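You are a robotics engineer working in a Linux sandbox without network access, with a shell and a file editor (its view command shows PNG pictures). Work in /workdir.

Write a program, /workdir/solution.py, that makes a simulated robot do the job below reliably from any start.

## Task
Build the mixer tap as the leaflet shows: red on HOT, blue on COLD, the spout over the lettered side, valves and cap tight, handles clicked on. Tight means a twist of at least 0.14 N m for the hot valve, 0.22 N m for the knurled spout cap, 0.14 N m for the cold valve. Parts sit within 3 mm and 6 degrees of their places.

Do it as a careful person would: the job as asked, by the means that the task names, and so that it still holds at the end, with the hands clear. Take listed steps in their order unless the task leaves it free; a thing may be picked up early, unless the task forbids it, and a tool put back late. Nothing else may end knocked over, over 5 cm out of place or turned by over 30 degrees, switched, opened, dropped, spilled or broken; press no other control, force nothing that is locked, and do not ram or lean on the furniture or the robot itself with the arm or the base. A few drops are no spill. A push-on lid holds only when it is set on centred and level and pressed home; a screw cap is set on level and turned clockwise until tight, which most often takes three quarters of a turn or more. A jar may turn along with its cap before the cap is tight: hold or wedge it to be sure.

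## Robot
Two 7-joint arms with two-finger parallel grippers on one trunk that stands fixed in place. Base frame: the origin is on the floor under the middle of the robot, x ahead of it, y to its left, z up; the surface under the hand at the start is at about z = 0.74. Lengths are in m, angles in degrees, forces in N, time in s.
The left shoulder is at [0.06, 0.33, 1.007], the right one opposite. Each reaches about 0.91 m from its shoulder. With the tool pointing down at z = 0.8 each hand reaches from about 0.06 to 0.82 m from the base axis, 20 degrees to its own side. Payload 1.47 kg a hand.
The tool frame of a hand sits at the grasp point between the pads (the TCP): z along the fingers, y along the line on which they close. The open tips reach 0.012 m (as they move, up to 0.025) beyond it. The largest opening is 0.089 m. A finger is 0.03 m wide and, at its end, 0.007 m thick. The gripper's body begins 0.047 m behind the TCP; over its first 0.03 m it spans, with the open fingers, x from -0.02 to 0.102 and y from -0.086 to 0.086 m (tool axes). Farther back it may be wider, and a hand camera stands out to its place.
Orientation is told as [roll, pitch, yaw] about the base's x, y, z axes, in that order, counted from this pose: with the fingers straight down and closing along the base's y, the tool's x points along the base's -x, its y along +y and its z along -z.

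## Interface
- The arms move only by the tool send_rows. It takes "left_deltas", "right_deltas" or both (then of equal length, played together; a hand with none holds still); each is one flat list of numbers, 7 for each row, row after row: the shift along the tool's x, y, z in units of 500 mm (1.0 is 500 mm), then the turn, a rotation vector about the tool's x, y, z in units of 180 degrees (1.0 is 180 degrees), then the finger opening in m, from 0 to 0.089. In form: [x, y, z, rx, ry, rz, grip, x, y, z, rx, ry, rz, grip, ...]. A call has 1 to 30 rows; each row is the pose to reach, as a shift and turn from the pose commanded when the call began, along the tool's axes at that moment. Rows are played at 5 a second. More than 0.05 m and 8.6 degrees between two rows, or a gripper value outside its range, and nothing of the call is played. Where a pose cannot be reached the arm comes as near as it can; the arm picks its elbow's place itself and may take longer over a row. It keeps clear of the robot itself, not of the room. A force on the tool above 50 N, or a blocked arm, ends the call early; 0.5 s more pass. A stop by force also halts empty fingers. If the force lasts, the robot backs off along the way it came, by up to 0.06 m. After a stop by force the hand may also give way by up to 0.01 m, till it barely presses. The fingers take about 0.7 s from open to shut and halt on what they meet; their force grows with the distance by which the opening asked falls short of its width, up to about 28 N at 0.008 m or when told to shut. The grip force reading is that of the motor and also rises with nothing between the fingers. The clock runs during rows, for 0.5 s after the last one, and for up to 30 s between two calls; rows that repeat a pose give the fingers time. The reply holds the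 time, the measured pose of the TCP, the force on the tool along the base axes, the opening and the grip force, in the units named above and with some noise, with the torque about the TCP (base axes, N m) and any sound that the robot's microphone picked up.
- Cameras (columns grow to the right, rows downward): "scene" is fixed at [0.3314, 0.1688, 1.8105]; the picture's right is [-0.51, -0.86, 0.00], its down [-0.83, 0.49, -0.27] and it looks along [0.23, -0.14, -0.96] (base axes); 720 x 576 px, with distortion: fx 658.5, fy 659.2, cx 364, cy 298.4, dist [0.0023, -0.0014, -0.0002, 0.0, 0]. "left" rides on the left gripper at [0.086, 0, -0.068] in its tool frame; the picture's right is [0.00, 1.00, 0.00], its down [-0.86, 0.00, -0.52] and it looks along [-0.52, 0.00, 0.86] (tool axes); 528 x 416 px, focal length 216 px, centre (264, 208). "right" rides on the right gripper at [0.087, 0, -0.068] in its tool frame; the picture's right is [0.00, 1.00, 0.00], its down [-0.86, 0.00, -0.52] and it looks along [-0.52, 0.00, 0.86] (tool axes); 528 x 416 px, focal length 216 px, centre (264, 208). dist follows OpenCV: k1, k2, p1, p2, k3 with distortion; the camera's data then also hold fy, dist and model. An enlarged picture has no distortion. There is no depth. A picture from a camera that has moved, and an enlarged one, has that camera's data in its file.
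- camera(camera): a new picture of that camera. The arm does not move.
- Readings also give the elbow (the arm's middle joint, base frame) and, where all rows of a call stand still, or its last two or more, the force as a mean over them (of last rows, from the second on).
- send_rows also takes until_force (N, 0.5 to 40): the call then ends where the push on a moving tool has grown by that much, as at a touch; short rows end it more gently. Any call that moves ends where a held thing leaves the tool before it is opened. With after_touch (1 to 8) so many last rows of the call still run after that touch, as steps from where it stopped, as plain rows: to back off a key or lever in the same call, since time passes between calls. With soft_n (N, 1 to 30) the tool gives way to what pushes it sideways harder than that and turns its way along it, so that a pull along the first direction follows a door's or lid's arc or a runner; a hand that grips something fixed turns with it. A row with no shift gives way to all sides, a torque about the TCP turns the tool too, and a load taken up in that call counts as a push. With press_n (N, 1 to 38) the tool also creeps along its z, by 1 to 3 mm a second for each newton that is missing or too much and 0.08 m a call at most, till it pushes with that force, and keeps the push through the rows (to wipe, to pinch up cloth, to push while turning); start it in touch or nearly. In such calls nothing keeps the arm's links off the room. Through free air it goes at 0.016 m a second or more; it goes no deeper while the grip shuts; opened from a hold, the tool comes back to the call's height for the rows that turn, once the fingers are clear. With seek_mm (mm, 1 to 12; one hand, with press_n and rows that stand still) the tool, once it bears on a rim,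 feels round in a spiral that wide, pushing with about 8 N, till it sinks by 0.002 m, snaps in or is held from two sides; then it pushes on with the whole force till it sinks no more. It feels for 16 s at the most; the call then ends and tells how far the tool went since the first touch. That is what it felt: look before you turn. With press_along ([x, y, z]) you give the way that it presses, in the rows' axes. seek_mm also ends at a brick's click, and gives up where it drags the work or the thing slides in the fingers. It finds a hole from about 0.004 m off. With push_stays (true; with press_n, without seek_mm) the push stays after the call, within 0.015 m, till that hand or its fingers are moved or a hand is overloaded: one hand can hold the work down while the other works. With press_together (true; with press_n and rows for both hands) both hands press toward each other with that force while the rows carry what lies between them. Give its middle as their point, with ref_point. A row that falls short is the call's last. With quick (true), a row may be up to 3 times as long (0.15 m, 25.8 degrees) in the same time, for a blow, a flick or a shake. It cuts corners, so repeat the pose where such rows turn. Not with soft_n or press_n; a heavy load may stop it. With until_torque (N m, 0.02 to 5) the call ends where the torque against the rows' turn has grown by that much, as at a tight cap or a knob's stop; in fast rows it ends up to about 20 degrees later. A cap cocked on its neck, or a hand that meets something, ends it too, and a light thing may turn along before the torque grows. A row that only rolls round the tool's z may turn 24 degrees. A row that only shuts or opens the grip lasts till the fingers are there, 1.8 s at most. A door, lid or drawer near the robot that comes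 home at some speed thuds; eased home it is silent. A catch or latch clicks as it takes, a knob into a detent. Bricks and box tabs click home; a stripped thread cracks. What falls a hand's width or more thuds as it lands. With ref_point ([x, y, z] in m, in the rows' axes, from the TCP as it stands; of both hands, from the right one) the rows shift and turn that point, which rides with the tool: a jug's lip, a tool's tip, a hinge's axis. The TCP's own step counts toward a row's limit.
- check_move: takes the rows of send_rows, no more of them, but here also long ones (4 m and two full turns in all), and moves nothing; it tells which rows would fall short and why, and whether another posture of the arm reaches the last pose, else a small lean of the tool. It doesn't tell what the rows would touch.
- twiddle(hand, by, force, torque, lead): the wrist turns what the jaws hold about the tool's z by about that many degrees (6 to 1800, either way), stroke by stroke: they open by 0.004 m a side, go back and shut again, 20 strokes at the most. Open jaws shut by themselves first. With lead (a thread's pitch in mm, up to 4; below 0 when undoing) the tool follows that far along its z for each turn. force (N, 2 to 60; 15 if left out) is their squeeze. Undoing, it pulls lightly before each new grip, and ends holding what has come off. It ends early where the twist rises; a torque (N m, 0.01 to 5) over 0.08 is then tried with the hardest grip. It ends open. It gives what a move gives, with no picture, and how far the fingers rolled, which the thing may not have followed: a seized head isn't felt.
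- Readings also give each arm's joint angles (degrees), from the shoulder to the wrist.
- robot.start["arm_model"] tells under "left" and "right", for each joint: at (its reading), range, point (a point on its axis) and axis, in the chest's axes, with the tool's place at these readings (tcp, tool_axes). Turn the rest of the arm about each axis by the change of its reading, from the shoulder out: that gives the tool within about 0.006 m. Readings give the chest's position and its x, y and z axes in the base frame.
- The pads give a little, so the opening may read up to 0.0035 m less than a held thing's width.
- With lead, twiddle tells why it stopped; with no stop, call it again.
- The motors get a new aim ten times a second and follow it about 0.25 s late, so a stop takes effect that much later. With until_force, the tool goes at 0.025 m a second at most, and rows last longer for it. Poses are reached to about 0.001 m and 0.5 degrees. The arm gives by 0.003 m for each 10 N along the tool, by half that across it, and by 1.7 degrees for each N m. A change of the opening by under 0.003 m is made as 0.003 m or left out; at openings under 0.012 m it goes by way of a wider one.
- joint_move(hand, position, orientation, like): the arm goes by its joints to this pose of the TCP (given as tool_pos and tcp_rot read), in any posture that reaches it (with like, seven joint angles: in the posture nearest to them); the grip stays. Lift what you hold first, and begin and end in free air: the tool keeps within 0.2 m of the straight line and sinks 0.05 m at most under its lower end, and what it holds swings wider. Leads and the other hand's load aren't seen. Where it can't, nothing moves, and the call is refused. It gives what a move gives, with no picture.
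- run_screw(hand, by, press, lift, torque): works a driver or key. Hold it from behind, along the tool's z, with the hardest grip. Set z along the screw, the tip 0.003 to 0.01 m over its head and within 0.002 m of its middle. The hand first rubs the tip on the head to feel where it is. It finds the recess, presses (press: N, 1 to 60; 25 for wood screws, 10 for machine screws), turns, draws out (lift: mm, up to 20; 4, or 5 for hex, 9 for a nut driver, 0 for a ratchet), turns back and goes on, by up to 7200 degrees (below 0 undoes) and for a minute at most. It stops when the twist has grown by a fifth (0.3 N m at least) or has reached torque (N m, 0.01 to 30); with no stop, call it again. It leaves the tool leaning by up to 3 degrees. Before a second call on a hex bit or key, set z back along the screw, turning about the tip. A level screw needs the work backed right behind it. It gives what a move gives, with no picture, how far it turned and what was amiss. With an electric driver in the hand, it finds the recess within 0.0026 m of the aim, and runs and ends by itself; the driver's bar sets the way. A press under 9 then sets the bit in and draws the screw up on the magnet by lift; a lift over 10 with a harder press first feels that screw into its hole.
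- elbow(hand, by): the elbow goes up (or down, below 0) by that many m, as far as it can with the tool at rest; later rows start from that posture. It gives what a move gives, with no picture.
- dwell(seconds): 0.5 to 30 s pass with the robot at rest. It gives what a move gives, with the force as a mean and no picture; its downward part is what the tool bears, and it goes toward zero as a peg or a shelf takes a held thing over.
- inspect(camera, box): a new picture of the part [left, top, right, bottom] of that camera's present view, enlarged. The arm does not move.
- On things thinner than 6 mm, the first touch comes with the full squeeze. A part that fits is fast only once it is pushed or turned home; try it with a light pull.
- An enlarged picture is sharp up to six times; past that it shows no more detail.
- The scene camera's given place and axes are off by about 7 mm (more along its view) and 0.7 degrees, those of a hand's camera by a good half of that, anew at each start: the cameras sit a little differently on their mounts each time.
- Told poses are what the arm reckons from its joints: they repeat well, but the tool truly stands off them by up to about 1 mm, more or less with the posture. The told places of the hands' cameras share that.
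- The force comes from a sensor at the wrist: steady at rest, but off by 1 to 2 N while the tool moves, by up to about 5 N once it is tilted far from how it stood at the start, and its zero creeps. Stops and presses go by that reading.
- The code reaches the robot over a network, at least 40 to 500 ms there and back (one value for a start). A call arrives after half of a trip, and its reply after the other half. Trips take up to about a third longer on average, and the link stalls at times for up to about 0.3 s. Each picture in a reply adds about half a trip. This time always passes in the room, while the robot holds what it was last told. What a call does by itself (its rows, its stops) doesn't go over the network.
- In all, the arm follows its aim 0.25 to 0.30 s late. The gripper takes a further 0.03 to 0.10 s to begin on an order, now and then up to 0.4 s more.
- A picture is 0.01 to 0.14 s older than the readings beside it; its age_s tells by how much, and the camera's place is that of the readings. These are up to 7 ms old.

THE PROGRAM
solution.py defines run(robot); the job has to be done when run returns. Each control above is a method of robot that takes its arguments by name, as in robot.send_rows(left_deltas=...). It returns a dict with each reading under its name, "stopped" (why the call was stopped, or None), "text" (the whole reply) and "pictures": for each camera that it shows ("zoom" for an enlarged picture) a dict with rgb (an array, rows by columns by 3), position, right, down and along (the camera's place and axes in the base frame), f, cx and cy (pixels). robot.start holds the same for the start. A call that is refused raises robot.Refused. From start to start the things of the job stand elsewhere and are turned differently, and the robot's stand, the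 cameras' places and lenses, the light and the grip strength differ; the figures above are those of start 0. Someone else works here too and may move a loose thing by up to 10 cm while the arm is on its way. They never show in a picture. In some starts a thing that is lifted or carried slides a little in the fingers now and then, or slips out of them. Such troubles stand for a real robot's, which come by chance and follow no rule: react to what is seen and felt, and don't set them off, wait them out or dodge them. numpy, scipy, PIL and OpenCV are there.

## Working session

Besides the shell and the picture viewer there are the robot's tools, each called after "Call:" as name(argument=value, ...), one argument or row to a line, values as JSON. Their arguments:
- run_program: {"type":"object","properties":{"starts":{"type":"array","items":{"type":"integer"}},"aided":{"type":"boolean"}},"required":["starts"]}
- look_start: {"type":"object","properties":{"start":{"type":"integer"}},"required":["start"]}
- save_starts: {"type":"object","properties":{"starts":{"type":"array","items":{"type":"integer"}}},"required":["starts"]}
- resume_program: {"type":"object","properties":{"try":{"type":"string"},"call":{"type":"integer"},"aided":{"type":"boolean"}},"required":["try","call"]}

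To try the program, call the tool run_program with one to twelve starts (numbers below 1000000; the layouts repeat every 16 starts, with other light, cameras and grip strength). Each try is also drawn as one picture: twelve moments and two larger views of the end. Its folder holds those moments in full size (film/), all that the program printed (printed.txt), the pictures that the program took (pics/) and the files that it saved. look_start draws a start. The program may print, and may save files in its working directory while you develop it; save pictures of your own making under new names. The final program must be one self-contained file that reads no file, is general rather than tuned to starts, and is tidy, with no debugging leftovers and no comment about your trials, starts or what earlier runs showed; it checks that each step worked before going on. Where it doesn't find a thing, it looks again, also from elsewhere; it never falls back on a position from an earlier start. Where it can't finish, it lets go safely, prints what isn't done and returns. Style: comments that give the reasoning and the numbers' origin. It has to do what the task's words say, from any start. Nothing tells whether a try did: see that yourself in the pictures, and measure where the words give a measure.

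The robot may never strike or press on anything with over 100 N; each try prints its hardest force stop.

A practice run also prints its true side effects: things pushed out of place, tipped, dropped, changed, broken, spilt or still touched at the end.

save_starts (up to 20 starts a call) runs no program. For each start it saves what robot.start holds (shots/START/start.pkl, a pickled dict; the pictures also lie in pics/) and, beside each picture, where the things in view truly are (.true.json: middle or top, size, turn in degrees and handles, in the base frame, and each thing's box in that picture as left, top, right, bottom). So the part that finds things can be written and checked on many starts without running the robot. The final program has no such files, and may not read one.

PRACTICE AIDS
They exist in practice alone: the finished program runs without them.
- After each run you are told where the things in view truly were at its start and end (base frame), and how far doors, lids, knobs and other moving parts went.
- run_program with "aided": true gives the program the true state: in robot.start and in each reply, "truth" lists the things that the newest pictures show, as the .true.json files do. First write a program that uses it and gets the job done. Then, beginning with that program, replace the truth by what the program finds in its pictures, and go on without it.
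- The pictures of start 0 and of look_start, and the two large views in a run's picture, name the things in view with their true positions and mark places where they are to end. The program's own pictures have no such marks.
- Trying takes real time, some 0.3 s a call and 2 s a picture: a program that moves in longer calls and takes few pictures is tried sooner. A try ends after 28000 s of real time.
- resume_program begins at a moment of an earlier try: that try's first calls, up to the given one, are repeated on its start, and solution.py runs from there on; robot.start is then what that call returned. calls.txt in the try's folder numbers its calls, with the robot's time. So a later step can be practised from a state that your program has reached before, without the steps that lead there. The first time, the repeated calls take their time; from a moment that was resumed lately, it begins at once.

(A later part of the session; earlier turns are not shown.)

```bash
cd /workdir; cat dev/src/g_job.py; for s in 0 1 3 6; do echo == $s; cat runs/016_start$s/log.txt; ls runs/016_start$s/pics | wc -l; ls -la runs/016_start$s/.link; done
```

```text
# ------------------------------------------------------------------ handling

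class Plan:
    def __init__(self, score, arm=None, hold=None, goal=None):
        self.score, self.arm, self.hold, self.goal = score, arm, hold, goal


class Handler(Bench):
    """Picks parts up and sets them down."""

    held = None     # the arm that carries a part, the part, and the tool's pose where it took it

    def plan(self, arm, part, goals, leans, stood=True):
        """The hold that leaves most room both where the part is and at one of the goals.
        Among equals, the one with the least turning of the wrist."""
        others, picks = self.others(part), []
        if length(part.middle - arm.shoulder) > 850 or arm.sign * part.middle[1] < -230:
            return Plan(0.0)

        def turning(a, b):
            return 1 - abs(arm.posture(a)[2] - arm.posture(b)[2]) / 1500

        for lean, (spare, worth) in itertools.product(leans, ((7.0, 1.0), (3.5, 0.6))):
            for hold in holds(part, lean, spare, stood, others):
                tool = part.pose @ hold.pose
                score = room(arm, tool, (hold.width, hold.opening), others) * worth
                score *= 1 - 0.7 * abs(hold.pose[2, 1])     # a grip by the ends is the less sure
                picks.append((score * turning(arm.pose, tool), hold))
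        best = Plan(0.0)
        for score, hold in sorted(picks, key=lambda pick: -pick[0]):
            if score <= best.score + 0.02:
                break
            ends = [(turning(part.pose @ hold.pose, goal @ hold.pose), arm.ease(goal @ hold.pose), goal)
                    for goal in goals]
            for worth, ease, goal in sorted(ends, key=lambda end: -end[0] * end[1]):
                if min(score, ease * worth) <= best.score + 0.02:
                    break
                there = room(arm, goal @ hold.pose, (hold.width, hold.width + 12), others) * worth
                if min(score, there) > best.score:
                    best = Plan(min(score, there), arm, hold, goal)
        return best

    def berths(self, part, ways):
        """The part's poses on the best places of the bare table in front of the robot, lying
        each of these ways.  The table's edge may be as far out as x = 300."""
        others = self.others(part)
        spots = grid(np.arange(370, 500, 40), np.arange(-100, 260, 50), [TABLE])
        space = np.min([other.distance(spots + 8 * UP, cap=110.0) for other in others], axis=0)
        ease = np.array([self.left.ease(tool_pose(spot + 28 * UP, 180)) for spot in spots])
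        worth, poses = np.minimum(space / 110, ease), []
        for k, way in itertools.product(np.argsort(-worth)[:10], ways):
            pose = shift(*spots[k]) @ turn(z=bearing(spots[k] - self.left.shoulder)) @ way
            skin = part.at(pose).skin()
            if (worth[k] > 0.7 * worth.max() and skin[:, 0].min() > 330
                    and min(other.distance(skin).min() for other in others) > 15):
                poses.append(pose)
        return poses

    def sight(self, arm, part):
        """Find the part again near where it was, in a close picture from where the hand is."""
        view, others = arm.view(surround(part, 18)), self.others(part)
        found = search(spun(part), [view], square(15, 1.5), 1.5, others)
        found = fit(found, [view], (3, 2, 1, 0.7), LEANING if 2 < part.tilt < 178 else STANDING, others)
        if merit(found, [view], others) < 0.35:
            raise Trouble(f'the {part.name} is not where it was')
        # Of the turns in which it looks the same, keep the one for which the hold was planned.
        spin = turn_of(inverse(part.pose) @ found.pose)[2]
        part.pose = found.pose @ turn(z=wrapped(spin, PERIOD.get(part.name, 1e-6)) - spin)

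    def in_hand(self, arm, part, view, others=()):
        """Measure how the part sits in the fingers, where it may have slid down or swung."""
        if arm.width < 4:
            raise Trouble(f'the {part.name} is not in the fingers')
        pivot, scored = shift(*part.hub) @ axes_of(arm.pose), []
        for slid, swung in itertools.product((0, 2.5, 5, 7.5, 10, 12.5, -2.5), (0, -7, 7)):
            start = part.at(shift(z=-slid) @ pivot @ turn(y=swung) @ inverse(pivot) @ part.pose)
            found = fit(start, [view], (2, 1.5, 1, 0.7), (0.8, 1, 1.5, 1, 3, 4), others, frame=arm.pose)
            # One picture tells distance poorly, so the likelier fit is one that has not moved,
            # or else has moved straight down.
            moved, lean = found.hub - part.hub, between(found.pose[:3, 2], part.pose[:3, 2])
            doubt = 0.02 * length(moved[:2]) + 0.003 * (abs(moved[2]) + lean)
            scored.append((merit(found, [view], others) - doubt, found))
        found = max(scored, key=lambda entry: entry[0])[1]
        if merit(found, [view], others) < 0.3:
            raise Trouble(f'the {part.name} sits badly in the fingers')
        part.pose = found.pose

    def close_on(self, arm, tool, width, name, drop=40):
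        """Feel down to a pose with open fingers and shut them on something of a known width."""
        if arm.feel(shift(z=drop) @ tool, tool) > 2.5:
            raise Trouble(f'the fingers met something beside the {name}')
        arm.set_grip(SHUT)
        if abs(arm.width - width) > 5:
            raise Trouble(f'the fingers missed the {name}')

    def pick(self, arm, part, hold):
        arm.grip = hold.opening
        self.travel(arm, shift(z=50) @ part.pose @ hold.pose)
        self.sight(arm, part)
        self.close_on(arm, part.pose @ hold.pose, hold.width, part.name)
        self.held = arm, part, arm.pose
        self.carry(arm, part, arm.move, shift(z=18) @ arm.pose, stride=10)

    @staticmethod
    def carry(arm, part, motion, *goals, **options):
        """Make one of the arm's motions and keep track of the part in its fingers."""
        carried = inverse(arm.pose) @ part.pose
        try:
            return motion(*goals, **options)
        finally:
            part.pose = arm.pose @ carried

    @staticmethod
    def tool_for(arm, part, goal):
        return goal @ inverse(part.pose) @ arm.pose

    def let_go(self, arm, rise=50):
        self.held = None
        arm.set_grip(arm.width + 12)
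        arm.move(shift(z=rise) @ arm.pose, stride=15)

    def set_down(self, arm, part, goal):
        self.travel(arm, shift(z=15) @ self.tool_for(arm, part, goal), part)
        self.in_hand(arm, part, arm.view(surround(part, 12)))
        tool = self.tool_for(arm, part, goal)
        if self.carry(arm, part, arm.feel, shift(z=8) @ tool, shift(z=-4) @ tool, force=3) > 9:
            raise Trouble(f'something is under the {part.name}')
        self.let_go(arm)
        part.pose = shift(*(part.pose - goal)[:2, 3]) @ goal

    def relay(self, part, enough):
        """Move a part to where, and to how, the left hand can take it from straight above.
        The plainest way that scores `enough` is taken."""
        ways = [turn(z=yaw) for yaw in range(0, 360, 20)]
        if part.name == 'spout':
            # It tips onto its nozzle, which hangs 21.5 mm high and 107 mm beyond the foot's edge.
            ways = [way @ shift(x=-17) @ turn(y=11.3) @ shift(x=-19) for way in ways]
        goals = [goal for goal in self.berths(part, ways)
                 if part.name != 'spout' or self.left.ease(goal @ NECK) > 0.4]
        if part.tilt < 30:
            tries = [(goals, (0,), True), (goals, (-12, 12, -24, 24), True)]
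        else:
            # Lying across the left arm's line of reach, it can be stood up from either side.
            level = swing(part.pose[:3, 2], part.pose[:3, 2] * (1, 1, 0)) @ axes_of(part.pose)
            lying = turn(z=-bearing(level[:3, 2])) @ level @ shift(*-part.shape.middle)
            lying = shift(z=WAIST[part.name][0] / 2) @ lying
            tries = [(goals, (-35, -30, -25, 25, 30, 35, -60, -55, 55, 60), True),
                     (self.berths(part, [turn(z=90) @ lying, turn(z=-90) @ lying]), (0, -15, 15), False)]
        best = Plan(0.0)
        for goals, leans, stood in tries:
            for arm in (self.left, self.right):
                best = max(best, self.plan(arm, part, goals, leans, stood), key=lambda plan: plan.score)
            if best.score > enough:
                break
        if not best.arm:
            raise Trouble(f'no way to grip the {part.name}')
        self.pick(best.arm, part, best.hold)
        self.set_down(best.arm, part, best.goal)

    def free_hands(self):
        """After a mishap: put back what is still held, open the fingers and draw the hands up."""
        if self.held and self.held[0].width > 4:
            arm, part, origin = self.held
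            try:
                self.carry(arm, part, arm.move, shift(z=30) @ arm.pose, stride=15)
                self.travel(arm, shift(z=30) @ origin, part)
                arm.feel(origin, force=3)
            except (Trouble, self.robot.Refused) as trouble:
                print(f'The {part.name} could not be put back: {trouble}.')
        self.held = None
        for arm in (self.left, self.right):
            if arm.pose[2, 3] < 950:
                arm.set_grip(arm.width + 12)
                arm.send(arm.through([shift(z=70) @ arm.pose], 15))
== 0
calibrated right t[2.28, 2.99, 0.01] r[0.1, 0.2, 0.4] 0.78 deck t[595.95, 80.54, 740.01] r[-0.0, -0.0, -5.5]
calibrated left t[5.09, 1.3, 8.68] r[-0.3, -0.5, 0.1] 0.8 deck t[595.81, 80.73, 740.01] r[-0.0, -0.0, -5.8]
114
total 612
drwxr-xr-x 2 agent agent 4096 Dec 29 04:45 .
drwxr-xr-x 4 agent agent 4096 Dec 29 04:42 ..
-rw-r--r-- 1 agent agent 3099 Jan  1  1970 answer0
-rw-r--r-- 1 agent agent 1645 Jan  1  1970 answer1
-rw-r--r-- 1 agent agent  166 Jan  1  1970 answer10
-rw-r--r-- 1 agent agent  166 Jan  1  1970 answer11
-rw-r--r-- 1 agent agent  166 Jan  1  1970 answer12
-rw-r--r-- 1 agent agent  166 Jan  1  1970 answer13
-rw-r--r-- 1 agent agent  166 Jan  1  1970 answer14
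-rw-r--r-- 1 agent agent 1649 Jan  1  1970 answer15
-rw-r--r-- 1 agent agent 1539 Jan  1  1970 answer16
-rw-r--r-- 1 agent agent 1647 Jan  1  1970 answer17
-rw-r--r-- 1 agent agent  166 Jan  1  1970 answer18
-rw-r--r-- 1 agent agent  166 Jan  1  1970 answer19
-rw-r--r-- 1 agent agent 1531 Jan  1  1970 answer2
-rw-r--r-- 1 agent agent  166 Jan  1  1970 answer20
-rw-r--r-- 1 agent agent  166 Jan  1  1970 answer21
-rw-r--r-- 1 agent agent  166 Jan  1  1970 answer22
-rw-r--r-- 1 agent agent 1641 Jan  1  1970 answer23
-rw-r--r-- 1 agent agent  166 Jan  1  1970 answer24
-rw-r--r-- 1 agent agent  166 Jan  1  1970 answer25
-rw-r--r-- 1 agent agent  166 Jan  1  1970 answer26
-rw-r--r-- 1 agent agent  166 Jan  1  1970 answer27
-rw-r--r-- 1 agent agent  166 Jan  1  1970 answer28
-rw-r--r-- 1 agent agent 1643 Jan  1  1970 answer29
-rw-r--r-- 1 agent agent 1665 Jan  1  1970 answer3
-rw-r--r-- 1 agent agent  166 Jan  1  1970 answer30
-rw-r--r-- 1 agent agent  166 Jan  1  1970 answer31
-rw-r--r-- 1 agent agent  166 Jan  1  1970 answer32
-rw-r--r-- 1 agent agent  166 Jan  1  1970 answer33
-rw-r--r-- 1 agent agent  166 Jan  1  1970 answer34
-rw-r--r-- 1 agent agent 1655 Jan  1  1970 answer35
-rw-r--r-- 1 agent agent  166 Jan  1  1970 answer36
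-rw-r--r-- 1 agent agent  166 Jan  1  1970 answer37
-rw-r--r-- 1 agent agent  166 Jan  1  1970 answer38
-rw-r--r-- 1 agent agent  166 Jan  1  1970 answer39
-rw-r--r-- 1 agent agent  166 Jan  1  1970 answer4
-rw-r--r-- 1 agent agent  166 Jan  1  1970 answer40
-rw-r--r-- 1 agent agent 1663 Jan  1  1970 answer41
-rw-r--r-- 1 agent agent 1547 Jan  1  1970 answer42
-rw-r--r-- 1 agent agent 1671 Jan  1  1970 answer43
-rw-r--r-- 1 agent agent  166 Jan  1  1970 answer44
-rw-r--r-- 1 agent agent  166 Jan  1  1970 answer45
-rw-r--r-- 1 agent agent  166 Jan  1  1970 answer46
-rw-r--r-- 1 agent agent  166 Jan  1  1970 answer47
-rw-r--r-- 1 agent agent 1655 Jan  1  1970 answer48
-rw-r--r-- 1 agent agent  166 Jan  1  1970 answer49
-rw-r--r-- 1 agent agent  166 Jan  1  1970 answer5
-rw-r--r-- 1 agent agent  166 Jan  1  1970 answer50
-rw-r--r-- 1 agent agent  166 Jan  1  1970 answer51
-rw-r--r-- 1 agent agent  166 Jan  1  1970 answer52
-rw-r--r-- 1 agent agent 1647 Jan  1  1970 answer53
-rw-r--r-- 1 agent agent  166 Jan  1  1970 answer54
-rw-r--r-- 1 agent agent  166 Jan  1  1970 answer55
-rw-r--r-- 1 agent agent  166 Jan  1  1970 answer56
-rw-r--r-- 1 agent agent  166 Jan  1  1970 answer57
-rw-r--r-- 1 agent agent 1669 Jan  1  1970 answer58
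-rw-r--r-- 1 agent agent 1527 Jan  1  1970 answer59
-rw-r--r-- 1 agent agent  166 Jan  1  1970 answer6
-rw-r--r-- 1 agent agent 1653 Jan  1  1970 answer60
-rw-r--r-- 1 agent agent  166 Jan  1  1970 answer61
-rw-r--r-- 1 agent agent  166 Jan  1  1970 answer62
-rw-r--r-- 1 agent agent  166 Jan  1  1970 answer63
-rw-r--r-- 1 agent agent  166 Jan  1  1970 answer64
-rw-r--r-- 1 agent agent 1651 Jan  1  1970 answer65
-rw-r--r-- 1 agent agent  166 Jan  1  1970 answer66
-rw-r--r-- 1 agent agent  166 Jan  1  1970 answer67
-rw-r--r-- 1 agent agent  166 Jan  1  1970 answer68
-rw-r--r-- 1 agent agent  166 Jan  1  1970 answer69
-rw-r--r-- 1 agent agent  166 Jan  1  1970 answer7
-rw-r--r-- 1 agent agent 1653 Jan  1  1970 answer70
-rw-r--r-- 1 agent agent  166 Jan  1  1970 answer71
-rw-r--r-- 1 agent agent  166 Jan  1  1970 answer72
-rw-r--r-- 1 agent agent  166 Jan  1  1970 answer73
-rw-r--r-- 1 agent agent  166 Jan  1  1970 answer74
-rw-r--r-- 1 agent agent  166 Jan  1  1970 answer8
-rw-r--r-- 1 agent agent 1661 Jan  1  1970 answer9
-rw-r--r-- 1 agent agent  241 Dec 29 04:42 call1
-rw-r--r-- 1 agent agent   88 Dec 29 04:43 call10
-rw-r--r-- 1 agent agent   91 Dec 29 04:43 call11
-rw-r--r-- 1 agent agent   92 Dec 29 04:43 call12
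-rw-r--r-- 1 agent agent   89 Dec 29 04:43 call13
-rw-r--r-- 1 agent agent   91 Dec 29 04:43 call14
-rw-r--r-- 1 agent agent  360 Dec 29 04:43 call15
-rw-r--r-- 1 agent agent  227 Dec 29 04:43 call16
-rw-r--r-- 1 agent agent 2134 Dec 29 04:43 call17
-rw-r--r-- 1 agent agent   87 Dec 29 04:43 call18
-rw-r--r-- 1 agent agent   90 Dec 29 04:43 call19
-rw-r--r-- 1 agent agent  224 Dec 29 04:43 call2
-rw-r--r-- 1 agent agent   91 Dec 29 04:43 call20
-rw-r--r-- 1 agent agent   88 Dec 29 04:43 call21
-rw-r--r-- 1 agent agent   90 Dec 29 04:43 call22
-rw-r--r-- 1 agent agent 3735 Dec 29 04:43 call23
-rw-r--r-- 1 agent agent   87 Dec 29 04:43 call24
-rw-r--r-- 1 agent agent   90 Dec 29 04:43 call25
-rw-r--r-- 1 agent agent   88 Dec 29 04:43 call26
-rw-r--r-- 1 agent agent   91 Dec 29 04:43 call27
-rw-r--r-- 1 agent agent   90 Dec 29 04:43 call28
-rw-r--r-- 1 agent agent 4179 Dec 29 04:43 call29
-rw-r--r-- 1 agent agent 1694 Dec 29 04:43 call3
-rw-r--r-- 1 agent agent   87 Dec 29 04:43 call30
-rw-r--r-- 1 agent agent   89 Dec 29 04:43 call31
-rw-r--r-- 1 agent agent   91 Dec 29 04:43 call32
-rw-r--r-- 1 agent agent   88 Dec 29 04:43 call33
-rw-r--r-- 1 agent agent   91 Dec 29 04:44 call34
-rw-r--r-- 1 agent agent 3709 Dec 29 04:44 call35
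-rw-r--r-- 1 agent agent   87 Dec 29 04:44 call36
-rw-r--r-- 1 agent agent   91 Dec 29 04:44 call37
< truncated lines 289-463 >
...70 answer1
-rw-r--r-- 1 agent agent  166 Jan  1  1970 answer10
-rw-r--r-- 1 agent agent  166 Jan  1  1970 answer11
-rw-r--r-- 1 agent agent  166 Jan  1  1970 answer12
-rw-r--r-- 1 agent agent  166 Jan  1  1970 answer13
-rw-r--r-- 1 agent agent  166 Jan  1  1970 answer14
-rw-r--r-- 1 agent agent 1657 Jan  1  1970 answer15
-rw-r--r-- 1 agent agent 1485 Jan  1  1970 answer16
-rw-r--r-- 1 agent agent 1625 Jan  1  1970 answer17
-rw-r--r-- 1 agent agent  166 Jan  1  1970 answer18
-rw-r--r-- 1 agent agent  166 Jan  1  1970 answer19
-rw-r--r-- 1 agent agent 1537 Jan  1  1970 answer2
-rw-r--r-- 1 agent agent  166 Jan  1  1970 answer20
-rw-r--r-- 1 agent agent  166 Jan  1  1970 answer21
-rw-r--r-- 1 agent agent  166 Jan  1  1970 answer22
-rw-r--r-- 1 agent agent 1617 Jan  1  1970 answer23
-rw-r--r-- 1 agent agent  166 Jan  1  1970 answer24
-rw-r--r-- 1 agent agent  166 Jan  1  1970 answer25
-rw-r--r-- 1 agent agent  166 Jan  1  1970 answer26
-rw-r--r-- 1 agent agent  166 Jan  1  1970 answer27
-rw-r--r-- 1 agent agent  166 Jan  1  1970 answer28
-rw-r--r-- 1 agent agent 1629 Jan  1  1970 answer29
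-rw-r--r-- 1 agent agent 1647 Jan  1  1970 answer3
-rw-r--r-- 1 agent agent  166 Jan  1  1970 answer30
-rw-r--r-- 1 agent agent  166 Jan  1  1970 answer31
-rw-r--r-- 1 agent agent  166 Jan  1  1970 answer32
-rw-r--r-- 1 agent agent  166 Jan  1  1970 answer33
-rw-r--r-- 1 agent agent  166 Jan  1  1970 answer34
-rw-r--r-- 1 agent agent 1635 Jan  1  1970 answer35
-rw-r--r-- 1 agent agent  166 Jan  1  1970 answer36
-rw-r--r-- 1 agent agent  166 Jan  1  1970 answer37
-rw-r--r-- 1 agent agent  166 Jan  1  1970 answer38
-rw-r--r-- 1 agent agent  166 Jan  1  1970 answer39
-rw-r--r-- 1 agent agent  166 Jan  1  1970 answer4
-rw-r--r-- 1 agent agent  166 Jan  1  1970 answer40
-rw-r--r-- 1 agent agent 1635 Jan  1  1970 answer41
-rw-r--r-- 1 agent agent 1515 Jan  1  1970 answer42
-rw-r--r-- 1 agent agent 1663 Jan  1  1970 answer43
-rw-r--r-- 1 agent agent  166 Jan  1  1970 answer44
-rw-r--r-- 1 agent agent  166 Jan  1  1970 answer45
-rw-r--r-- 1 agent agent  166 Jan  1  1970 answer46
-rw-r--r-- 1 agent agent  166 Jan  1  1970 answer47
-rw-r--r-- 1 agent agent 1641 Jan  1  1970 answer48
-rw-r--r-- 1 agent agent  166 Jan  1  1970 answer49
-rw-r--r-- 1 agent agent  166 Jan  1  1970 answer5
-rw-r--r-- 1 agent agent  166 Jan  1  1970 answer50
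-rw-r--r-- 1 agent agent  166 Jan  1  1970 answer51
-rw-r--r-- 1 agent agent  166 Jan  1  1970 answer52
-rw-r--r-- 1 agent agent 1631 Jan  1  1970 answer53
-rw-r--r-- 1 agent agent  166 Jan  1  1970 answer54
-rw-r--r-- 1 agent agent  166 Jan  1  1970 answer55
-rw-r--r-- 1 agent agent  166 Jan  1  1970 answer56
-rw-r--r-- 1 agent agent  166 Jan  1  1970 answer57
-rw-r--r-- 1 agent agent 1661 Jan  1  1970 answer58
-rw-r--r-- 1 agent agent 1507 Jan  1  1970 answer59
-rw-r--r-- 1 agent agent  166 Jan  1  1970 answer6
-rw-r--r-- 1 agent agent 1661 Jan  1  1970 answer60
-rw-r--r-- 1 agent agent  166 Jan  1  1970 answer61
-rw-r--r-- 1 agent agent  166 Jan  1  1970 answer62
-rw-r--r-- 1 agent agent  166 Jan  1  1970 answer63
-rw-r--r-- 1 agent agent  166 Jan  1  1970 answer64
-rw-r--r-- 1 agent agent 1655 Jan  1  1970 answer65
-rw-r--r-- 1 agent agent  166 Jan  1  1970 answer66
-rw-r--r-- 1 agent agent  166 Jan  1  1970 answer67
-rw-r--r-- 1 agent agent  166 Jan  1  1970 answer68
-rw-r--r-- 1 agent agent  166 Jan  1  1970 answer69
-rw-r--r-- 1 agent agent  166 Jan  1  1970 answer7
-rw-r--r-- 1 agent agent 1643 Jan  1  1970 answer70
-rw-r--r-- 1 agent agent  166 Jan  1  1970 answer71
-rw-r--r-- 1 agent agent  166 Jan  1  1970 answer72
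-rw-r--r-- 1 agent agent  166 Jan  1  1970 answer73
-rw-r--r-- 1 agent agent  166 Jan  1  1970 answer74
-rw-r--r-- 1 agent agent  166 Jan  1  1970 answer8
-rw-r--r-- 1 agent agent 1641 Jan  1  1970 answer9
-rw-r--r-- 1 agent agent  277 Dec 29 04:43 call1
-rw-r--r-- 1 agent agent   88 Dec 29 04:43 call10
-rw-r--r-- 1 agent agent   91 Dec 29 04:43 call11
-rw-r--r-- 1 agent agent   92 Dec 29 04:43 call12
-rw-r--r-- 1 agent agent   89 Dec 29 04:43 call13
-rw-r--r-- 1 agent agent   91 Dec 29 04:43 call14
-rw-r--r-- 1 agent agent  358 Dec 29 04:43 call15
-rw-r--r-- 1 agent agent  228 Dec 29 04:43 call16
-rw-r--r-- 1 agent agent 2147 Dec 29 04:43 call17
-rw-r--r-- 1 agent agent   87 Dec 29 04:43 call18
-rw-r--r-- 1 agent agent   90 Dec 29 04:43 call19
-rw-r--r-- 1 agent agent  225 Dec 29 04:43 call2
-rw-r--r-- 1 agent agent   91 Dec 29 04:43 call20
-rw-r--r-- 1 agent agent   88 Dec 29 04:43 call21
-rw-r--r-- 1 agent agent   90 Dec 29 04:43 call22
-rw-r--r-- 1 agent agent 3696 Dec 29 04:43 call23
-rw-r--r-- 1 agent agent   87 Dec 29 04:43 call24
-rw-r--r-- 1 agent agent   90 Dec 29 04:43 call25
-rw-r--r-- 1 agent agent   88 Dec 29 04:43 call26
-rw-r--r-- 1 agent agent   91 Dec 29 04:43 call27
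-rw-r--r-- 1 agent agent   90 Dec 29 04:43 call28
-rw-r--r-- 1 agent agent 4200 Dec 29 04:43 call29
-rw-r--r-- 1 agent agent 1701 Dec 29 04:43 call3
-rw-r--r-- 1 agent agent   87 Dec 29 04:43 call30
-rw-r--r-- 1 agent agent   89 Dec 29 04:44 call31
-rw-r--r-- 1 agent agent   91 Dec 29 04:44 call32
-rw-r--r-- 1 agent agent   88 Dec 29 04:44 call33
-rw-r--r-- 1 agent agent   91 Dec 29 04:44 call34
-rw-r--r-- 1 agent agent 3711 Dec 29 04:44 call35
-rw-r--r-- 1 agent agent   87 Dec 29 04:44 call36
-rw-r--r-- 1 agent agent   91 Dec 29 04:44 call37
-rw-r--r-- 1 agent agent   88 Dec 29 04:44 call38
-rw-r--r-- 1 agent agent   91 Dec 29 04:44 call39
-rw-r--r-- 1 agent agent   88 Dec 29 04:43 call4
-rw-r--r-- 1 agent agent   89 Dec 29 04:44 call40
-rw-r--r-- 1 agent agent  349 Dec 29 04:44 call41
-rw-r--r-- 1 agent agent  225 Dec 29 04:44 call42
-rw-r--r-- 1 agent agent 3546 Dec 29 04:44 call43
-rw-r--r-- 1 agent agent   92 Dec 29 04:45 call44
-rw-r--r-- 1 agent agent   92 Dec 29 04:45 call45
-rw-r--r-- 1 agent agent   92 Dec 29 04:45 call46
-rw-r--r-- 1 agent agent   92 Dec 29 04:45 call47
-rw-r--r-- 1 agent agent 2050 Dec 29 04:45 call48
-rw-r--r-- 1 agent agent   89 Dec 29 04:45 call49
-rw-r--r-- 1 agent agent   91 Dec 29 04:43 call5
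-rw-r--r-- 1 agent agent   90 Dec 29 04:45 call50
-rw-r--r-- 1 agent agent   91 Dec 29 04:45 call51
-rw-r--r-- 1 agent agent   90 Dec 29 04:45 call52
-rw-r--r-- 1 agent agent 2317 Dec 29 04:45 call53
-rw-r--r-- 1 agent agent   89 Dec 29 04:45 call54
-rw-r--r-- 1 agent agent   89 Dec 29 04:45 call55
-rw-r--r-- 1 agent agent   92 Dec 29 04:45 call56
-rw-r--r-- 1 agent agent   91 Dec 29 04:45 call57
-rw-r--r-- 1 agent agent  795 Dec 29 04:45 call58
-rw-r--r-- 1 agent agent  228 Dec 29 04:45 call59
-rw-r--r-- 1 agent agent   89 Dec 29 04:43 call6
-rw-r--r-- 1 agent agent 2963 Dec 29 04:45 call60
-rw-r--r-- 1 agent agent   91 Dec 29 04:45 call61
-rw-r--r-- 1 agent agent   91 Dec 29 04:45 call62
-rw-r--r-- 1 agent agent   91 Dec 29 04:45 call63
-rw-r--r-- 1 agent agent   91 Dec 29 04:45 call64
-rw-r--r-- 1 agent agent 1913 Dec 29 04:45 call65
-rw-r--r-- 1 agent agent   89 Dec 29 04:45 call66
-rw-r--r-- 1 agent agent   90 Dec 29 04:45 call67
-rw-r--r-- 1 agent agent   91 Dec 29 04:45 call68
-rw-r--r-- 1 agent agent   91 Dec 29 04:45 call69
-rw-r--r-- 1 agent agent   92 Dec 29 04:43 call7
-rw-r--r-- 1 agent agent 2349 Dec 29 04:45 call70
-rw-r--r-- 1 agent agent   90 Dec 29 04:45 call71
-rw-r--r-- 1 agent agent   91 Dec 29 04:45 call72
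-rw-r--r-- 1 agent agent   91 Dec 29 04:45 call73
-rw-r--r-- 1 agent agent   91 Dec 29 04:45 call74
-rw-r--r-- 1 agent agent   91 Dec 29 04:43 call8
-rw-r--r-- 1 agent agent 3694 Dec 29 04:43 call9
-rw-r--r-- 1 agent agent    5 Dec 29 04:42 pid
-rw-r--r-- 1 agent agent    0 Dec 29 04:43 up
== 6
calibrated right t[3.02, -3.26, -4.96] r[-0.0, -0.1, 0.7] 0.79 deck t[691.98, 198.89, 740.0] r[-0.0, -0.0, -107.8]
106
total 572
drwxr-xr-x 2 agent agent 4096 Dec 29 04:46 .
drwxr-xr-x 4 agent agent 4096 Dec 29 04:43 ..
-rw-r--r-- 1 agent agent 3081 Jan  1  1970 answer0
-rw-r--r-- 1 agent agent 1669 Jan  1  1970 answer1
-rw-r--r-- 1 agent agent  166 Jan  1  1970 answer10
-rw-r--r-- 1 agent agent  166 Jan  1  1970 answer11
-rw-r--r-- 1 agent agent  166 Jan  1  1970 answer12
-rw-r--r-- 1 agent agent  166 Jan  1  1970 answer13
-rw-r--r-- 1 agent agent  166 Jan  1  1970 answer14
-rw-r--r-- 1 agent agent 1639 Jan  1  1970 answer15
-rw-r--r-- 1 agent agent 1521 Jan  1  1970 answer16
-rw-r--r-- 1 agent agent 1645 Jan  1  1970 answer17
-rw-r--r-- 1 agent agent  166 Jan  1  1970 answer18
-rw-r--r-- 1 agent agent  166 Jan  1  1970 answer19
-rw-r--r-- 1 agent agent 1513 Jan  1  1970 answer2
-rw-r--r-- 1 agent agent  166 Jan  1  1970 answer20
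-rw-r--r-- 1 agent agent  166 Jan  1  1970 answer21
-rw-r--r-- 1 agent agent  166 Jan  1  1970 answer22
-rw-r--r-- 1 agent agent 1651 Jan  1  1970 answer23
-rw-r--r-- 1 agent agent  166 Jan  1  1970 answer24
-rw-r--r-- 1 agent agent  166 Jan  1  1970 answer25
-rw-r--r-- 1 agent agent  166 Jan  1  1970 answer26
-rw-r--r-- 1 agent agent  166 Jan  1  1970 answer27
-rw-r--r-- 1 agent agent  166 Jan  1  1970 answer28
-rw-r--r-- 1 agent agent 1649 Jan  1  1970 answer29
-rw-r--r-- 1 agent agent 1639 Jan  1  1970 answer3
-rw-r--r-- 1 agent agent  166 Jan  1  1970 answer30
-rw-r--r-- 1 agent agent  166 Jan  1  1970 answer31
-rw-r--r-- 1 agent agent  166 Jan  1  1970 answer32
-rw-r--r-- 1 agent agent  166 Jan  1  1970 answer33
-rw-r--r-- 1 agent agent  166 Jan  1  1970 answer34
-rw-r--r-- 1 agent agent 1645 Jan  1  1970 answer35
-rw-r--r-- 1 agent agent  166 Jan  1  1970 answer36
-rw-r--r-- 1 agent agent  166 Jan  1  1970 answer37
-rw-r--r-- 1 agent agent  166 Jan  1  1970 answer38
-rw-r--r-- 1 agent agent  166 Jan  1  1970 answer39
-rw-r--r-- 1 agent agent  166 Jan  1  1970 answer4
-rw-r--r-- 1 agent agent  166 Jan  1  1970 answer40
-rw-r--r-- 1 agent agent 1661 Jan  1  1970 answer41
-rw-r--r-- 1 agent agent 1529 Jan  1  1970 answer42
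-rw-r--r-- 1 agent agent 1657 Jan  1  1970 answer43
-rw-r--r-- 1 agent agent  166 Jan  1  1970 answer44
-rw-r--r-- 1 agent agent  166 Jan  1  1970 answer45
-rw-r--r-- 1 agent agent  166 Jan  1  1970 answer46
-rw-r--r-- 1 agent agent  166 Jan  1  1970 answer47
-rw-r--r-- 1 agent agent 1641 Jan  1  1970 answer48
-rw-r--r-- 1 agent agent  166 Jan  1  1970 answer49
-rw-r--r-- 1 agent agent  166 Jan  1  1970 answer5
-rw-r--r-- 1 agent agent  166 Jan  1  1970 answer50
-rw-r--r-- 1 agent agent  166 Jan  1  1970 answer51
-rw-r--r-- 1 agent agent  166 Jan  1  1970 answer52
-rw-r--r-- 1 agent agent 1631 Jan  1  1970 answer53
-rw-r--r-- 1 agent agent  166 Jan  1  1970 answer54
-rw-r--r-- 1 agent agent  166 Jan  1  1970 answer55
-rw-r--r-- 1 agent agent  166 Jan  1  1970 answer56
-rw-r--r-- 1 agent agent  166 Jan  1  1970 answer57
-rw-r--r-- 1 agent agent 1641 Jan  1  1970 answer58
-rw-r--r-- 1 agent agent 1509 Jan  1  1970 answer59
-rw-r--r-- 1 agent agent  166 Jan  1  1970 answer6
-rw-r--r-- 1 agent agent 1649 Jan  1  1970 answer60
-rw-r--r-- 1 agent agent  166 Jan  1  1970 answer61
-rw-r--r-- 1 agent agent  166 Jan  1  1970 answer62
-rw-r--r-- 1 agent agent  166 Jan  1  1970 answer63
-rw-r--r-- 1 agent agent  166 Jan  1  1970 answer64
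-rw-r--r-- 1 agent agent 1621 Jan  1  1970 answer65
-rw-r--r-- 1 agent agent  166 Jan  1  1970 answer66
-rw-r--r-- 1 agent agent  166 Jan  1  1970 answer67
-rw-r--r-- 1 agent agent  166 Jan  1  1970 answer68
-rw-r--r-- 1 agent agent  166 Jan  1  1970 answer69
-rw-r--r-- 1 agent agent  166 Jan  1  1970 answer7
-rw-r--r-- 1 agent agent  166 Jan  1  1970 answer8
-rw-r--r-- 1 agent agent 1641 Jan  1  1970 answer9
-rw-r--r-- 1 agent agent  279 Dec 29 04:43 call1
-rw-r--r-- 1 agent agent   88 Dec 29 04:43 call10
-rw-r--r-- 1 agent agent   91 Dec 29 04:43 call11
-rw-r--r-- 1 agent agent   92 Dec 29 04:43 call12
-rw-r--r-- 1 agent agent   89 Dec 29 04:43 call13
-rw-r--r-- 1 agent agent   91 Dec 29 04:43 call14
-rw-r--r-- 1 agent agent  360 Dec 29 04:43 call15
-rw-r--r-- 1 agent agent  225 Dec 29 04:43 call16
-rw-r--r-- 1 agent agent 2134 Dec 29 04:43 call17
-rw-r--r-- 1 agent agent   87 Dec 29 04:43 call18
-rw-r--r-- 1 agent agent   90 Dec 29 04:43 call19
-rw-r--r-- 1 agent agent  226 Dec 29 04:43 call2
-rw-r--r-- 1 agent agent   91 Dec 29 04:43 call20
-rw-r--r-- 1 agent agent   88 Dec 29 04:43 call21
-rw-r--r-- 1 agent agent   90 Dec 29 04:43 call22
-rw-r--r-- 1 agent agent 3706 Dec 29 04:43 call23
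-rw-r--r-- 1 agent agent   87 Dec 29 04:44 call24
-rw-r--r-- 1 agent agent   90 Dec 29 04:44 call25
-rw-r--r-- 1 agent agent   88 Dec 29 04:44 call26
-rw-r--r-- 1 agent agent   91 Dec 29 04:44 call27
-rw-r--r-- 1 agent agent   90 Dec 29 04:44 call28
-rw-r--r-- 1 agent agent 4187 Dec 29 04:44 call29
-rw-r--r-- 1 agent agent 1704 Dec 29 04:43 call3
-rw-r--r-- 1 agent agent   87 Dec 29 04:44 call30
-rw-r--r-- 1 agent agent   89 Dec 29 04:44 call31
-rw-r--r-- 1 agent agent   91 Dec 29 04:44 call32
-rw-r--r-- 1 agent agent   88 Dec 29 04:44 call33
-rw-r--r-- 1 agent agent   91 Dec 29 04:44 call34
-rw-r--r-- 1 agent agent 3720 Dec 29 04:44 call35
-rw-r--r-- 1 agent agent   87 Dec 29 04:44 call36
-rw-r--r-- 1 agent agent   91 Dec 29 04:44 call37
-rw-r--r-- 1 agent agent   88 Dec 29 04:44 call38
-rw-r--r-- 1 agent agent   91 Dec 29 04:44 call39
-rw-r--r-- 1 agent agent   88 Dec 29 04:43 call4
-rw-r--r-- 1 agent agent   89 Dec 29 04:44 call40
-rw-r--r-- 1 agent agent  355 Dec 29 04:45 call41
-rw-r--r-- 1 agent agent  226 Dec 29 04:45 call42
-rw-r--r-- 1 agent agent 3582 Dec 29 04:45 call43
-rw-r--r-- 1 agent agent   92 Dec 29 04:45 call44
-rw-r--r-- 1 agent agent   92 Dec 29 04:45 call45
-rw-r--r-- 1 agent agent   92 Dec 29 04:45 call46
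-rw-r--r-- 1 agent agent   92 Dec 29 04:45 call47
-rw-r--r-- 1 agent agent 1893 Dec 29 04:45 call48
-rw-r--r-- 1 agent agent   89 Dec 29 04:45 call49
-rw-r--r-- 1 agent agent   91 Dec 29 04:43 call5
-rw-r--r-- 1 agent agent   90 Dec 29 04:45 call50
-rw-r--r-- 1 agent agent   91 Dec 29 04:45 call51
-rw-r--r-- 1 agent agent   90 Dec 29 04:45 call52
-rw-r--r-- 1 agent agent 2301 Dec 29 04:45 call53
-rw-r--r-- 1 agent agent   89 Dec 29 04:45 call54
-rw-r--r-- 1 agent agent   90 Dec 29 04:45 call55
-rw-r--r-- 1 agent agent   91 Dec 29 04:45 call56
-rw-r--r-- 1 agent agent   91 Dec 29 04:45 call57
-rw-r--r-- 1 agent agent  782 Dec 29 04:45 call58
-rw-r--r-- 1 agent agent  225 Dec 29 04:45 call59
-rw-r--r-- 1 agent agent   89 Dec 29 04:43 call6
-rw-r--r-- 1 agent agent 2996 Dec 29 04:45 call60
-rw-r--r-- 1 agent agent   89 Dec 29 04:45 call61
-rw-r--r-- 1 agent agent   91 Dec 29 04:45 call62
-rw-r--r-- 1 agent agent   91 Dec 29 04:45 call63
-rw-r--r-- 1 agent agent   91 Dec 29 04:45 call64
-rw-r--r-- 1 agent agent 2027 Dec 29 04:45 call65
-rw-r--r-- 1 agent agent   89 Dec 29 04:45 call66
-rw-r--r-- 1 agent agent   90 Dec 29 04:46 call67
-rw-r--r-- 1 agent agent   91 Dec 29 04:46 call68
-rw-r--r-- 1 agent agent   91 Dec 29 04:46 call69
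-rw-r--r-- 1 agent agent   92 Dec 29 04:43 call7
-rw-r--r-- 1 agent agent   91 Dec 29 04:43 call8
-rw-r--r-- 1 agent agent 3734 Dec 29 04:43 call9
-rw-r--r-- 1 agent agent    5 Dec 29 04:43 pid
-rw-r--r-- 1 agent agent    0 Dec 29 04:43 up
```

```bash
cd /workdir; cat dev/src/h_steps.py
```

```text
# ------------------------------------------------------------------- the job

class Step:
    """A part for a fitting.  Heights are over the deck's underside: `mouth` is the top of what
    the part goes over or into, `rest` is where its foot lands, and `home` where it is to end."""

    def __init__(self, name, colour, fitting, mouth, rest, home, tight=None):
        self.name, self.colour, self.fitting, self.tight = name, colour, fitting, tight
        self.mouth, self.rest, self.home = mouth, rest, home
        self.kind = name, colour

    def __str__(self):
        place = {'red': 'HOT', 'blue': 'COLD', 'post': 'the post'}[self.fitting]
        return f'{self.colour + " " if self.colour else ""}{self.name} on {place}'


# The leaflet's order.  A seat ends at 58, a tight valve's spindle at 98, and the post at 108.
STEPS = [
    *(Step('base ring', None, side, 58, 33, 33) for side in LABEL),
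    *(Step('valve', side, side, 58, 46.5, 42.4, tight=0.14) for side in LABEL),
    *(Step('shroud', None, side, 99, 45, 45) for side in LABEL),
    *(Step('handle', side, side, 99, 84.8, 83.9) for side in LABEL),
    Step('glide ring', None, 'post', 108, 41, 41),
    Step('spout', None, 'post', 108, 50, 50),
    Step('cap', None, 'post', 108, 98.5, 95, tight=0.22),
]
SPOUT, CAP = STEPS[-2:]
# The neck belongs at -90 on the deck, but the cap drags it clockwise by 2 as it comes tight.
ASKEW = -88.5
# To press a part home: the fingers' opening, the height of the face that they bear on, and the
# most force.  Push fits take up to 45 N, and the arm stops itself at 50.
PRESS = {'base ring': (34, 12, 12), 'glide ring': (25, 9, 12), 'shroud': (12, 35.5, 12),
         'spout': (25, 45, 46), 'handle': (SHUT, 28, 47)}
# To turn a part: the height of the finger tips, some 4 mm clear of the seat or the spout, and
# the degrees of a step in winding it tight.  The pads creep on the round cap, so it takes more.
TURN = {'valve': (62.5, 1.5), 'cap': (99.5, 3.0)}


class Builder(Handler):
    """Carries out the leaflet's steps."""

    drawn = 0.0         # how far the deck has been moved
    clicked = False     # whether the present step's part was heard to snap in
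    swivelled = False   # whether the spout has been turned on its post

    def goals(self, step):
        """The spout's neck goes over the lettered side, a handle's arms along the deck's edges."""
        yaws = {'spout': (ASKEW,), 'handle': (0, 90, 180, 270)}.get(step.name, range(0, 360, 15))
        goals = [self.site(step.fitting, step.rest) @ turn(z=yaw) for yaw in yaws]
        if step.name == 'spout' and self.left.ease(goals[0] @ NECK) < 0.4:
            # The wrist is near its end there: the spout goes on askew and is swivelled later.
            goals += [goals[0] @ turn(z=yaw) for yaw in (-35, 35)]
        return goals

    def draw_deck(self):
        """If a fitting is too far out for an upright hand, which reaches 709 mm at the height of
        the work, draw the deck in by its post: no more than 42 mm, as things may move by 50."""
        arm, others = self.left, self.others(self.deck)

        def farthest(move):
            sites = np.array([self.site(fitting)[:3, 3] for fitting in FITTING])
            return length((sites + move - arm.shoulder)[:, :2]).max()

        def space(move):
            return gap(self.deck.at(shift(*(move + 4 * UP)) @ self.deck.pose), others)

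        way = min(farthest(HERE) - 688, 42 - self.drawn)
        inward = bearing(arm.shoulder - self.deck.middle)
        moves = [apply(turn(z=inward + side), (way, 0, 0)) for side in steps(50, 10)]
        moves = [move for move in moves if way > 10
                 and min(space(move / 2), space(1.2 * move)) > space(0 * move) - 1]
        if not moves:
            return
        move = min(moves, key=farthest)
        # The fingers close along the way, so that one of them pushes the post ahead of it.
        grips = [tool_pose(self.site('post', 45 + tip_reach(22))[:3, 3], bearing(move) + side)
                 for side in (90, -90)]
        grip = max(grips, key=lambda grip: room(arm, grip, (36,), self.others()))
        arm.grip = 44.0
        self.travel(arm, shift(z=75) @ grip)
        self.close_on(arm, grip, 22, 'post', drop=75)
        self.drawn += length(move)
        self.carry(arm, self.deck, arm.move, shift(*move) @ arm.pose, stride=4)
        self.let_go(arm, 80)
        self.calibrate(arm)

    def choose(self, step):
        """The loose part for a step.  Of two alike, HOT gets the one further left."""
        parts = [part for part in self.loose if (part.name, part.colour) == step.kind]
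        if not parts:
            raise Trouble(f'the {step.name} is not to be seen')
        return max(parts, key=lambda part: part.middle[1])

    def fetch(self, step, part):
        """Pick up a part with the left hand; returns where on the deck it is to go."""
        for enough in (0.2, 0.1, 0.03, 0.0):
            if part.tilt < 30:
                plan = self.plan(self.left, part, self.goals(step), (0,))
                if plan.score > enough:
                    self.pick(self.left, part, plan.hold)
                    return inverse(self.deck.pose) @ plan.goal
            self.relay(part, enough)
        raise Trouble(f'the {step.name} cannot be taken from above')

    def see_deck(self, view, part):
        """Follow the deck, as the camera sees it from here; one fitting tells little of its yaw."""
        seen = fit(self.deck, [view], (3, 2, 1, 0.7), (20, 20, 0.02, 0.02, 0.02, 0.15), [part])
        if merit(seen, [view], [part]) < 0.3:
            raise Trouble('the deck is not where it was')
        self.deck.pose = seen.pose

    def view_site(self, step, part):
        low = max(33, step.rest - 15)
        fitting = apply(self.site(step.fitting), grid((-24, 24), (-24, 24), (low, step.mouth)))
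        return self.left.view(np.vstack([surround(part, 10), fitting]))

    def height(self, part):
        return part.pose[2, 3] - self.deck.pose[2, 3]

    def set_on(self, step, part, goal):
        """Hold the part over its fitting, line the two up in one picture, and lower it by feel."""
        arm, entry = self.left, step.mouth - step.rest

        def tool(rise):
            return shift(z=rise) @ self.tool_for(arm, part, self.deck.pose @ goal)

        self.travel(arm, tool(entry + 14), part)
        for _ in range(5):
            view = self.view_site(step, part)
            self.in_hand(arm, part, view)
            self.see_deck(view, part)
            if gap(Body(arm.shape(arm.width + 12), tool(1)), self.others(part)) < 0:
                raise Trouble(f'the {part.name} has slid too far in the fingers')
            miss, lean = arm.error(tool(entry + 14))
            if miss > 4 or lean > 2.5:
                self.carry(arm, part, arm.move, tool(entry + 14), stride=10)
                continue
            rest = arm.read('wrist_force')
            self.carry(arm, part, arm.feel, tool(entry + 6), tool(-2))
            if self.height(part) > step.rest + 2:
                # It brushed the mouth.  A steady push goes on by 3 mm a row where it is free.
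                rows = int(8 + (self.height(part) - step.rest) / 3)
                self.carry(arm, part, arm.send, [arm.pose] * min(rows, 30), press_n=9)
            self.carry(arm, part, arm.ease_off, rest)
            if self.height(part) > step.rest + 2:
                self.in_hand(arm, part, self.view_site(step, part), [self.deck])
            if self.height(part) < step.mouth - 0.6 * entry:
                return self.let_go(arm)
            self.carry(arm, part, arm.move, tool(entry + 14), stride=10)
        raise Trouble(f'the {part.name} does not go on')

    def look_on(self, step, part, sure=0.35):
        """Measure how a part sits on its fitting; returns its pose relative to where it is to end."""
        view = self.view_site(step, part)
        self.see_deck(view, part)
        others, place = [self.deck], self.site(step.fitting)
        spin = turn(z=bearing((inverse(place) @ part.pose)[:3, 0]))
        starts = [part.at(place @ shift(z=z) @ spin) for z in np.arange(step.home, step.mouth + 2, 2)]
        fits = [fit(search(spun(start, 45), [view], HERE, 1.2, others), [view],
                    (2, 1.5, 1, 0.7), (0.7, 0.7, 3, 1, 1, 20), others) for start in starts[:14]]
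        found = max(fits, key=lambda body: merit(body, [view], others))
        if merit(found, [view], others) < sure:
            raise Trouble(f'the {part.name} is not on its fitting')
        part.pose = found.pose
        return inverse(self.site(step.fitting, step.home)) @ part.pose

    def yaws_at(self, step, part, height, width):
        """The widest range of tool yaws, lowest and highest, in which the hand is free on a
        fitting with its tips at a height."""
        arm = self.left
        place = self.site(step.fitting, height + tip_reach(width))[:3, 3]
        yaws = bearing(place - arm.shoulder) + 180 + steps(135, 15)
        hands = (Body(arm.shape(max(width, 36)), shift(z=8) @ tool_pose(place, yaw)) for yaw in yaws)
        free = [gap(hand, self.others(part)) > 6 for hand in hands]
        runs = [[yaw for yaw, _ in run] for clear, run in
                itertools.groupby(zip(yaws, free), key=lambda pair: pair[1]) if clear]
        if not runs:
            raise Trouble(f'no room for the hand at the {part.name}')
        widest = max(runs, key=len)
        return widest[0], widest[-1]

    def press(self, step, part):
        """Press a part home with the finger tips; returns whether it snapped in."""
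        arm, (width, face, force) = self.left, PRESS[part.name]
        low, high = self.yaws_at(step, part, step.home + face, width)
        yaw = (low + high) / 2 + wrapped(yaw_and_lean(arm.pose)[0] - (low + high) / 2)
        top = self.site(step.fitting, self.height(part) + face + tip_reach(width))[:3, 3]
        tool = tool_pose(top, np.clip(yaw, low, high))
        self.travel(arm, shift(z=25) @ tool)
        arm.set_grip(width)
        rest = arm.read('wrist_force')
        arm.feel(shift(z=step.home - self.height(part) - 3) @ tool, force=4)
        arm.push(force, rest)
        snapped = 'snap' in arm.heard
        arm.move(shift(z=15) @ tool, stride=10)
        arm.grip = 60.0
        arm.move(shift(z=35) @ tool, stride=10)
        return snapped

    def screw(self, step, part):
        """Turn a part clockwise, stroke by stroke, till it takes well over the twist asked for."""
        arm, width, period = self.left, WAIST[part.name][0], PERIOD.get(part.name, 15)
        tips, notch = TURN[part.name]
        low, high = self.yaws_at(step, part, tips, width + 10)
        if high - low < 75:
            raise Trouble(f'no room to turn the {part.name}')
        place = self.site(step.fitting, tips + tip_reach(width))[:3, 3]

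        def yaw():
            return (low + high) / 2 + wrapped(yaw_and_lean(arm.pose)[0] - (low + high) / 2)

        def wind(by, pace, **options):
            # The tool follows the thread's lead of 1.5 mm a turn.
            angles = np.linspace(0, by, int(abs(by) / pace) + 2)[1:]
            rows = [arm.pose @ turn(z=angle) @ shift(z=angle / 240) for angle in angles]
            return arm.send(rows + rows[-1:] * (0 if options else 2), **options)

        def regrip():
            """Open, go back by whole flats and shut; returns what the twist reads without a load."""
            arm.set_grip(width + 10)
            back, start = (high - yaw() + 3) // period * period, tool_pose(place, yaw())
            rows = [start @ turn(z=-angle) for angle in np.linspace(0, back, int(back / 22) + 2)]
            arm.send(rows + rows[-1:])
            arm.send(rows[-1:] * 3)     # the grip had drawn the tool aside; this centres it again
            zero = arm.read('torque')[2]
            arm.set_grip(SHUT)
            if abs(arm.width - width) > 5:
                raise Trouble(f'the fingers missed the {part.name}')
            return zero

        first = high - (high - bearing(part.pose[:3, 0])) % period
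        arm.grip = width + 14
        self.travel(arm, shift(z=45) @ tool_pose(place, first))
        self.close_on(arm, tool_pose(place, first), width, part.name)
        for stroke in range(int(2200 / (high - low - 30))):
            # A light push lets the thread take.  A fast stroke ends some 15 degrees late, so it
            # ends at a low twist, and the rest is wound up in small steps, read at rest.
            push = {'press_n': 4} if stroke == 0 else {}
            stopped = wind(yaw() - low, 10, until_torque=0.6 * step.tight, **push)
            zero = regrip()
            twists = []
            while stopped and len(twists) * notch < (15 if max(twists, default=0) < 0.5 else 60):
                wind(notch, 1.5)
                twists.insert(0, (arm.read('torque')[2] - zero) / step.tight)
                # Readings scatter by up to 0.1 N m, so the more of them agree the lower the bar.
                if any(sum(twists[:count]) > count * bar for count, bar in ((1, 2.3), (3, 1.6), (8, 1.35))):
                    return self.let_go(arm)
        raise Trouble(f'the {part.name} does not take the thread')

    def swivel(self, part, yaw):
        """Turn the spout on its post till its neck is at a yaw on the deck."""
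        arm, goal = self.left, self.site('post', self.height(part)) @ turn(z=yaw)
        grip = max((NECK, NECK @ turn(z=180)),
                   key=lambda grip: min(arm.ease(part.pose @ grip), arm.ease(goal @ grip)))
        arm.grip = WAIST['spout'][0] + 14
        self.travel(arm, shift(z=50) @ part.pose @ grip)
        self.close_on(arm, part.pose @ grip, WAIST['spout'][0], 'spout')
        by, pivot = bearing((inverse(part.pose) @ goal)[:3, 0]), self.site('post')
        rows = [pivot @ turn(z=angle) @ inverse(pivot) @ arm.pose
                for angle in np.linspace(0, by, int(abs(by) / 3) + 2)]
        self.carry(arm, part, arm.send, rows + rows[-1:])
        self.let_go(arm)

    def seated(self, step, part):
        return self.height(part) < step.rest + 3 and part.tilt < 6

    def fasten(self, step, part):
        """Screw or press home a part that rests on its fitting, and see that it is there."""
        off = self.look_on(step, part)
        if not self.seated(step, part):
            raise Trouble(f'the {part.name} is stuck part way on')
        if step.tight:
            self.screw(step, part)
            off = self.look_on(step, part)
        elif step.name == 'handle' or off[2, 3] > 1.8:
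            self.clicked |= self.press(step, part)
            off = self.look_on(step, part)
        if step.name == 'spout':
            yaw, slack = (-90, 4) if CAP in self.fitted else (ASKEW, 2)
            if abs(bearing(off[:3, 0]) - yaw) > slack:
                self.swivelled = True
                self.swivel(part, yaw)
                off = self.look_on(step, part)
            if abs(bearing(off[:3, 0]) - yaw) > slack:
                raise Trouble('the spout is not over the lettered side')
        if step.name == 'handle' and not self.clicked:
            raise Trouble('the handle has not clicked')
        if length(off[:3, 3]) > 2.4 or part.tilt > 4:
            raise Trouble(f'the {part.name} is not home')

    def find_on(self, step):
        """The step's part, if it is on its fitting."""
        part = Body(SHAPES[step.name], self.site(step.fitting, step.rest) @ turn(z=-90), *step.kind)
        above = step.mouth + part.shape.skin[:, 2].max() + 40
        low, high = self.yaws_at(step, None, above - 25, 40)
        self.left.grip = 60.0
        self.travel(self.left, tool_pose(self.site(step.fitting, above)[:3, 3], (low + high) / 2))
        try:
            self.look_on(step, part, 0.45)
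        except Trouble:
            return None
        self.loose.append(part)
        return part

    def recover(self, step, attempt):
        """After a mishap: the step's part if it is on its fitting, and else a new survey.  Either
        look can err, so they take turns in going first."""
        def forget():
            self.loose = [body for body in self.loose
                          if length((body.hub - self.site(step.fitting)[:3, 3])[:2]) > 20]

        self.free_hands()
        forget()
        part = self.find_on(step) if attempt % 2 else None
        if part:
            return part
        self.survey(self.wanted(), attempt)
        forget()
        found = [(body.name, body.colour) for body in self.loose]
        return self.find_on(step) if found.count(step.kind) < self.wanted().count(step.kind) else None

    def wanted(self):
        return [step.kind for step in STEPS if step not in self.fitted]

    def install(self, step, first=0):
        """Carry out a step, with new attempts after mishaps; returns whether it is done."""
        self.clicked = False
        for attempt in range(first, 7):
            try:
                part = self.recover(step, attempt) if attempt else None
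                if not (part and self.seated(step, part)):
                    self.draw_deck()
                    part = part or self.choose(step)
                    self.set_on(step, part, self.fetch(step, part))
                self.fasten(step, part)
                self.mount(step, part)
                return True
            except (Trouble, self.robot.Refused) as trouble:
                print(f'{step}: {trouble}.')
        return False

    def revisit(self, step):
        self.mount(step, None)
        return self.install(step, first=1)

    def begin(self):
        for attempt in range(4):
            try:
                self.survey(self.wanted(), attempt)
                return True
            except (Trouble, self.robot.Refused) as trouble:
                print(f'Looking over the table: {trouble}.')
        return False

    def build(self):
        if self.begin() and all(self.install(step) for step in STEPS):
            # The cap may have dragged the spout too far, and turning that back may ease the cap.
            self.swivelled = False
            if self.revisit(SPOUT) and self.swivelled:
                self.revisit(CAP)


def run(robot):
    job = Builder(robot)
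    job.build()
    try:
        job.free_hands()
        job.park(job.left)
    except (Trouble, robot.Refused) as trouble:
        print(f'Drawing back: {trouble}.')
    undone = ', '.join(str(step) for step in STEPS if step not in job.fitted)
    print(f'Not done: {undone}.' if undone else 'The tap is built.')
```

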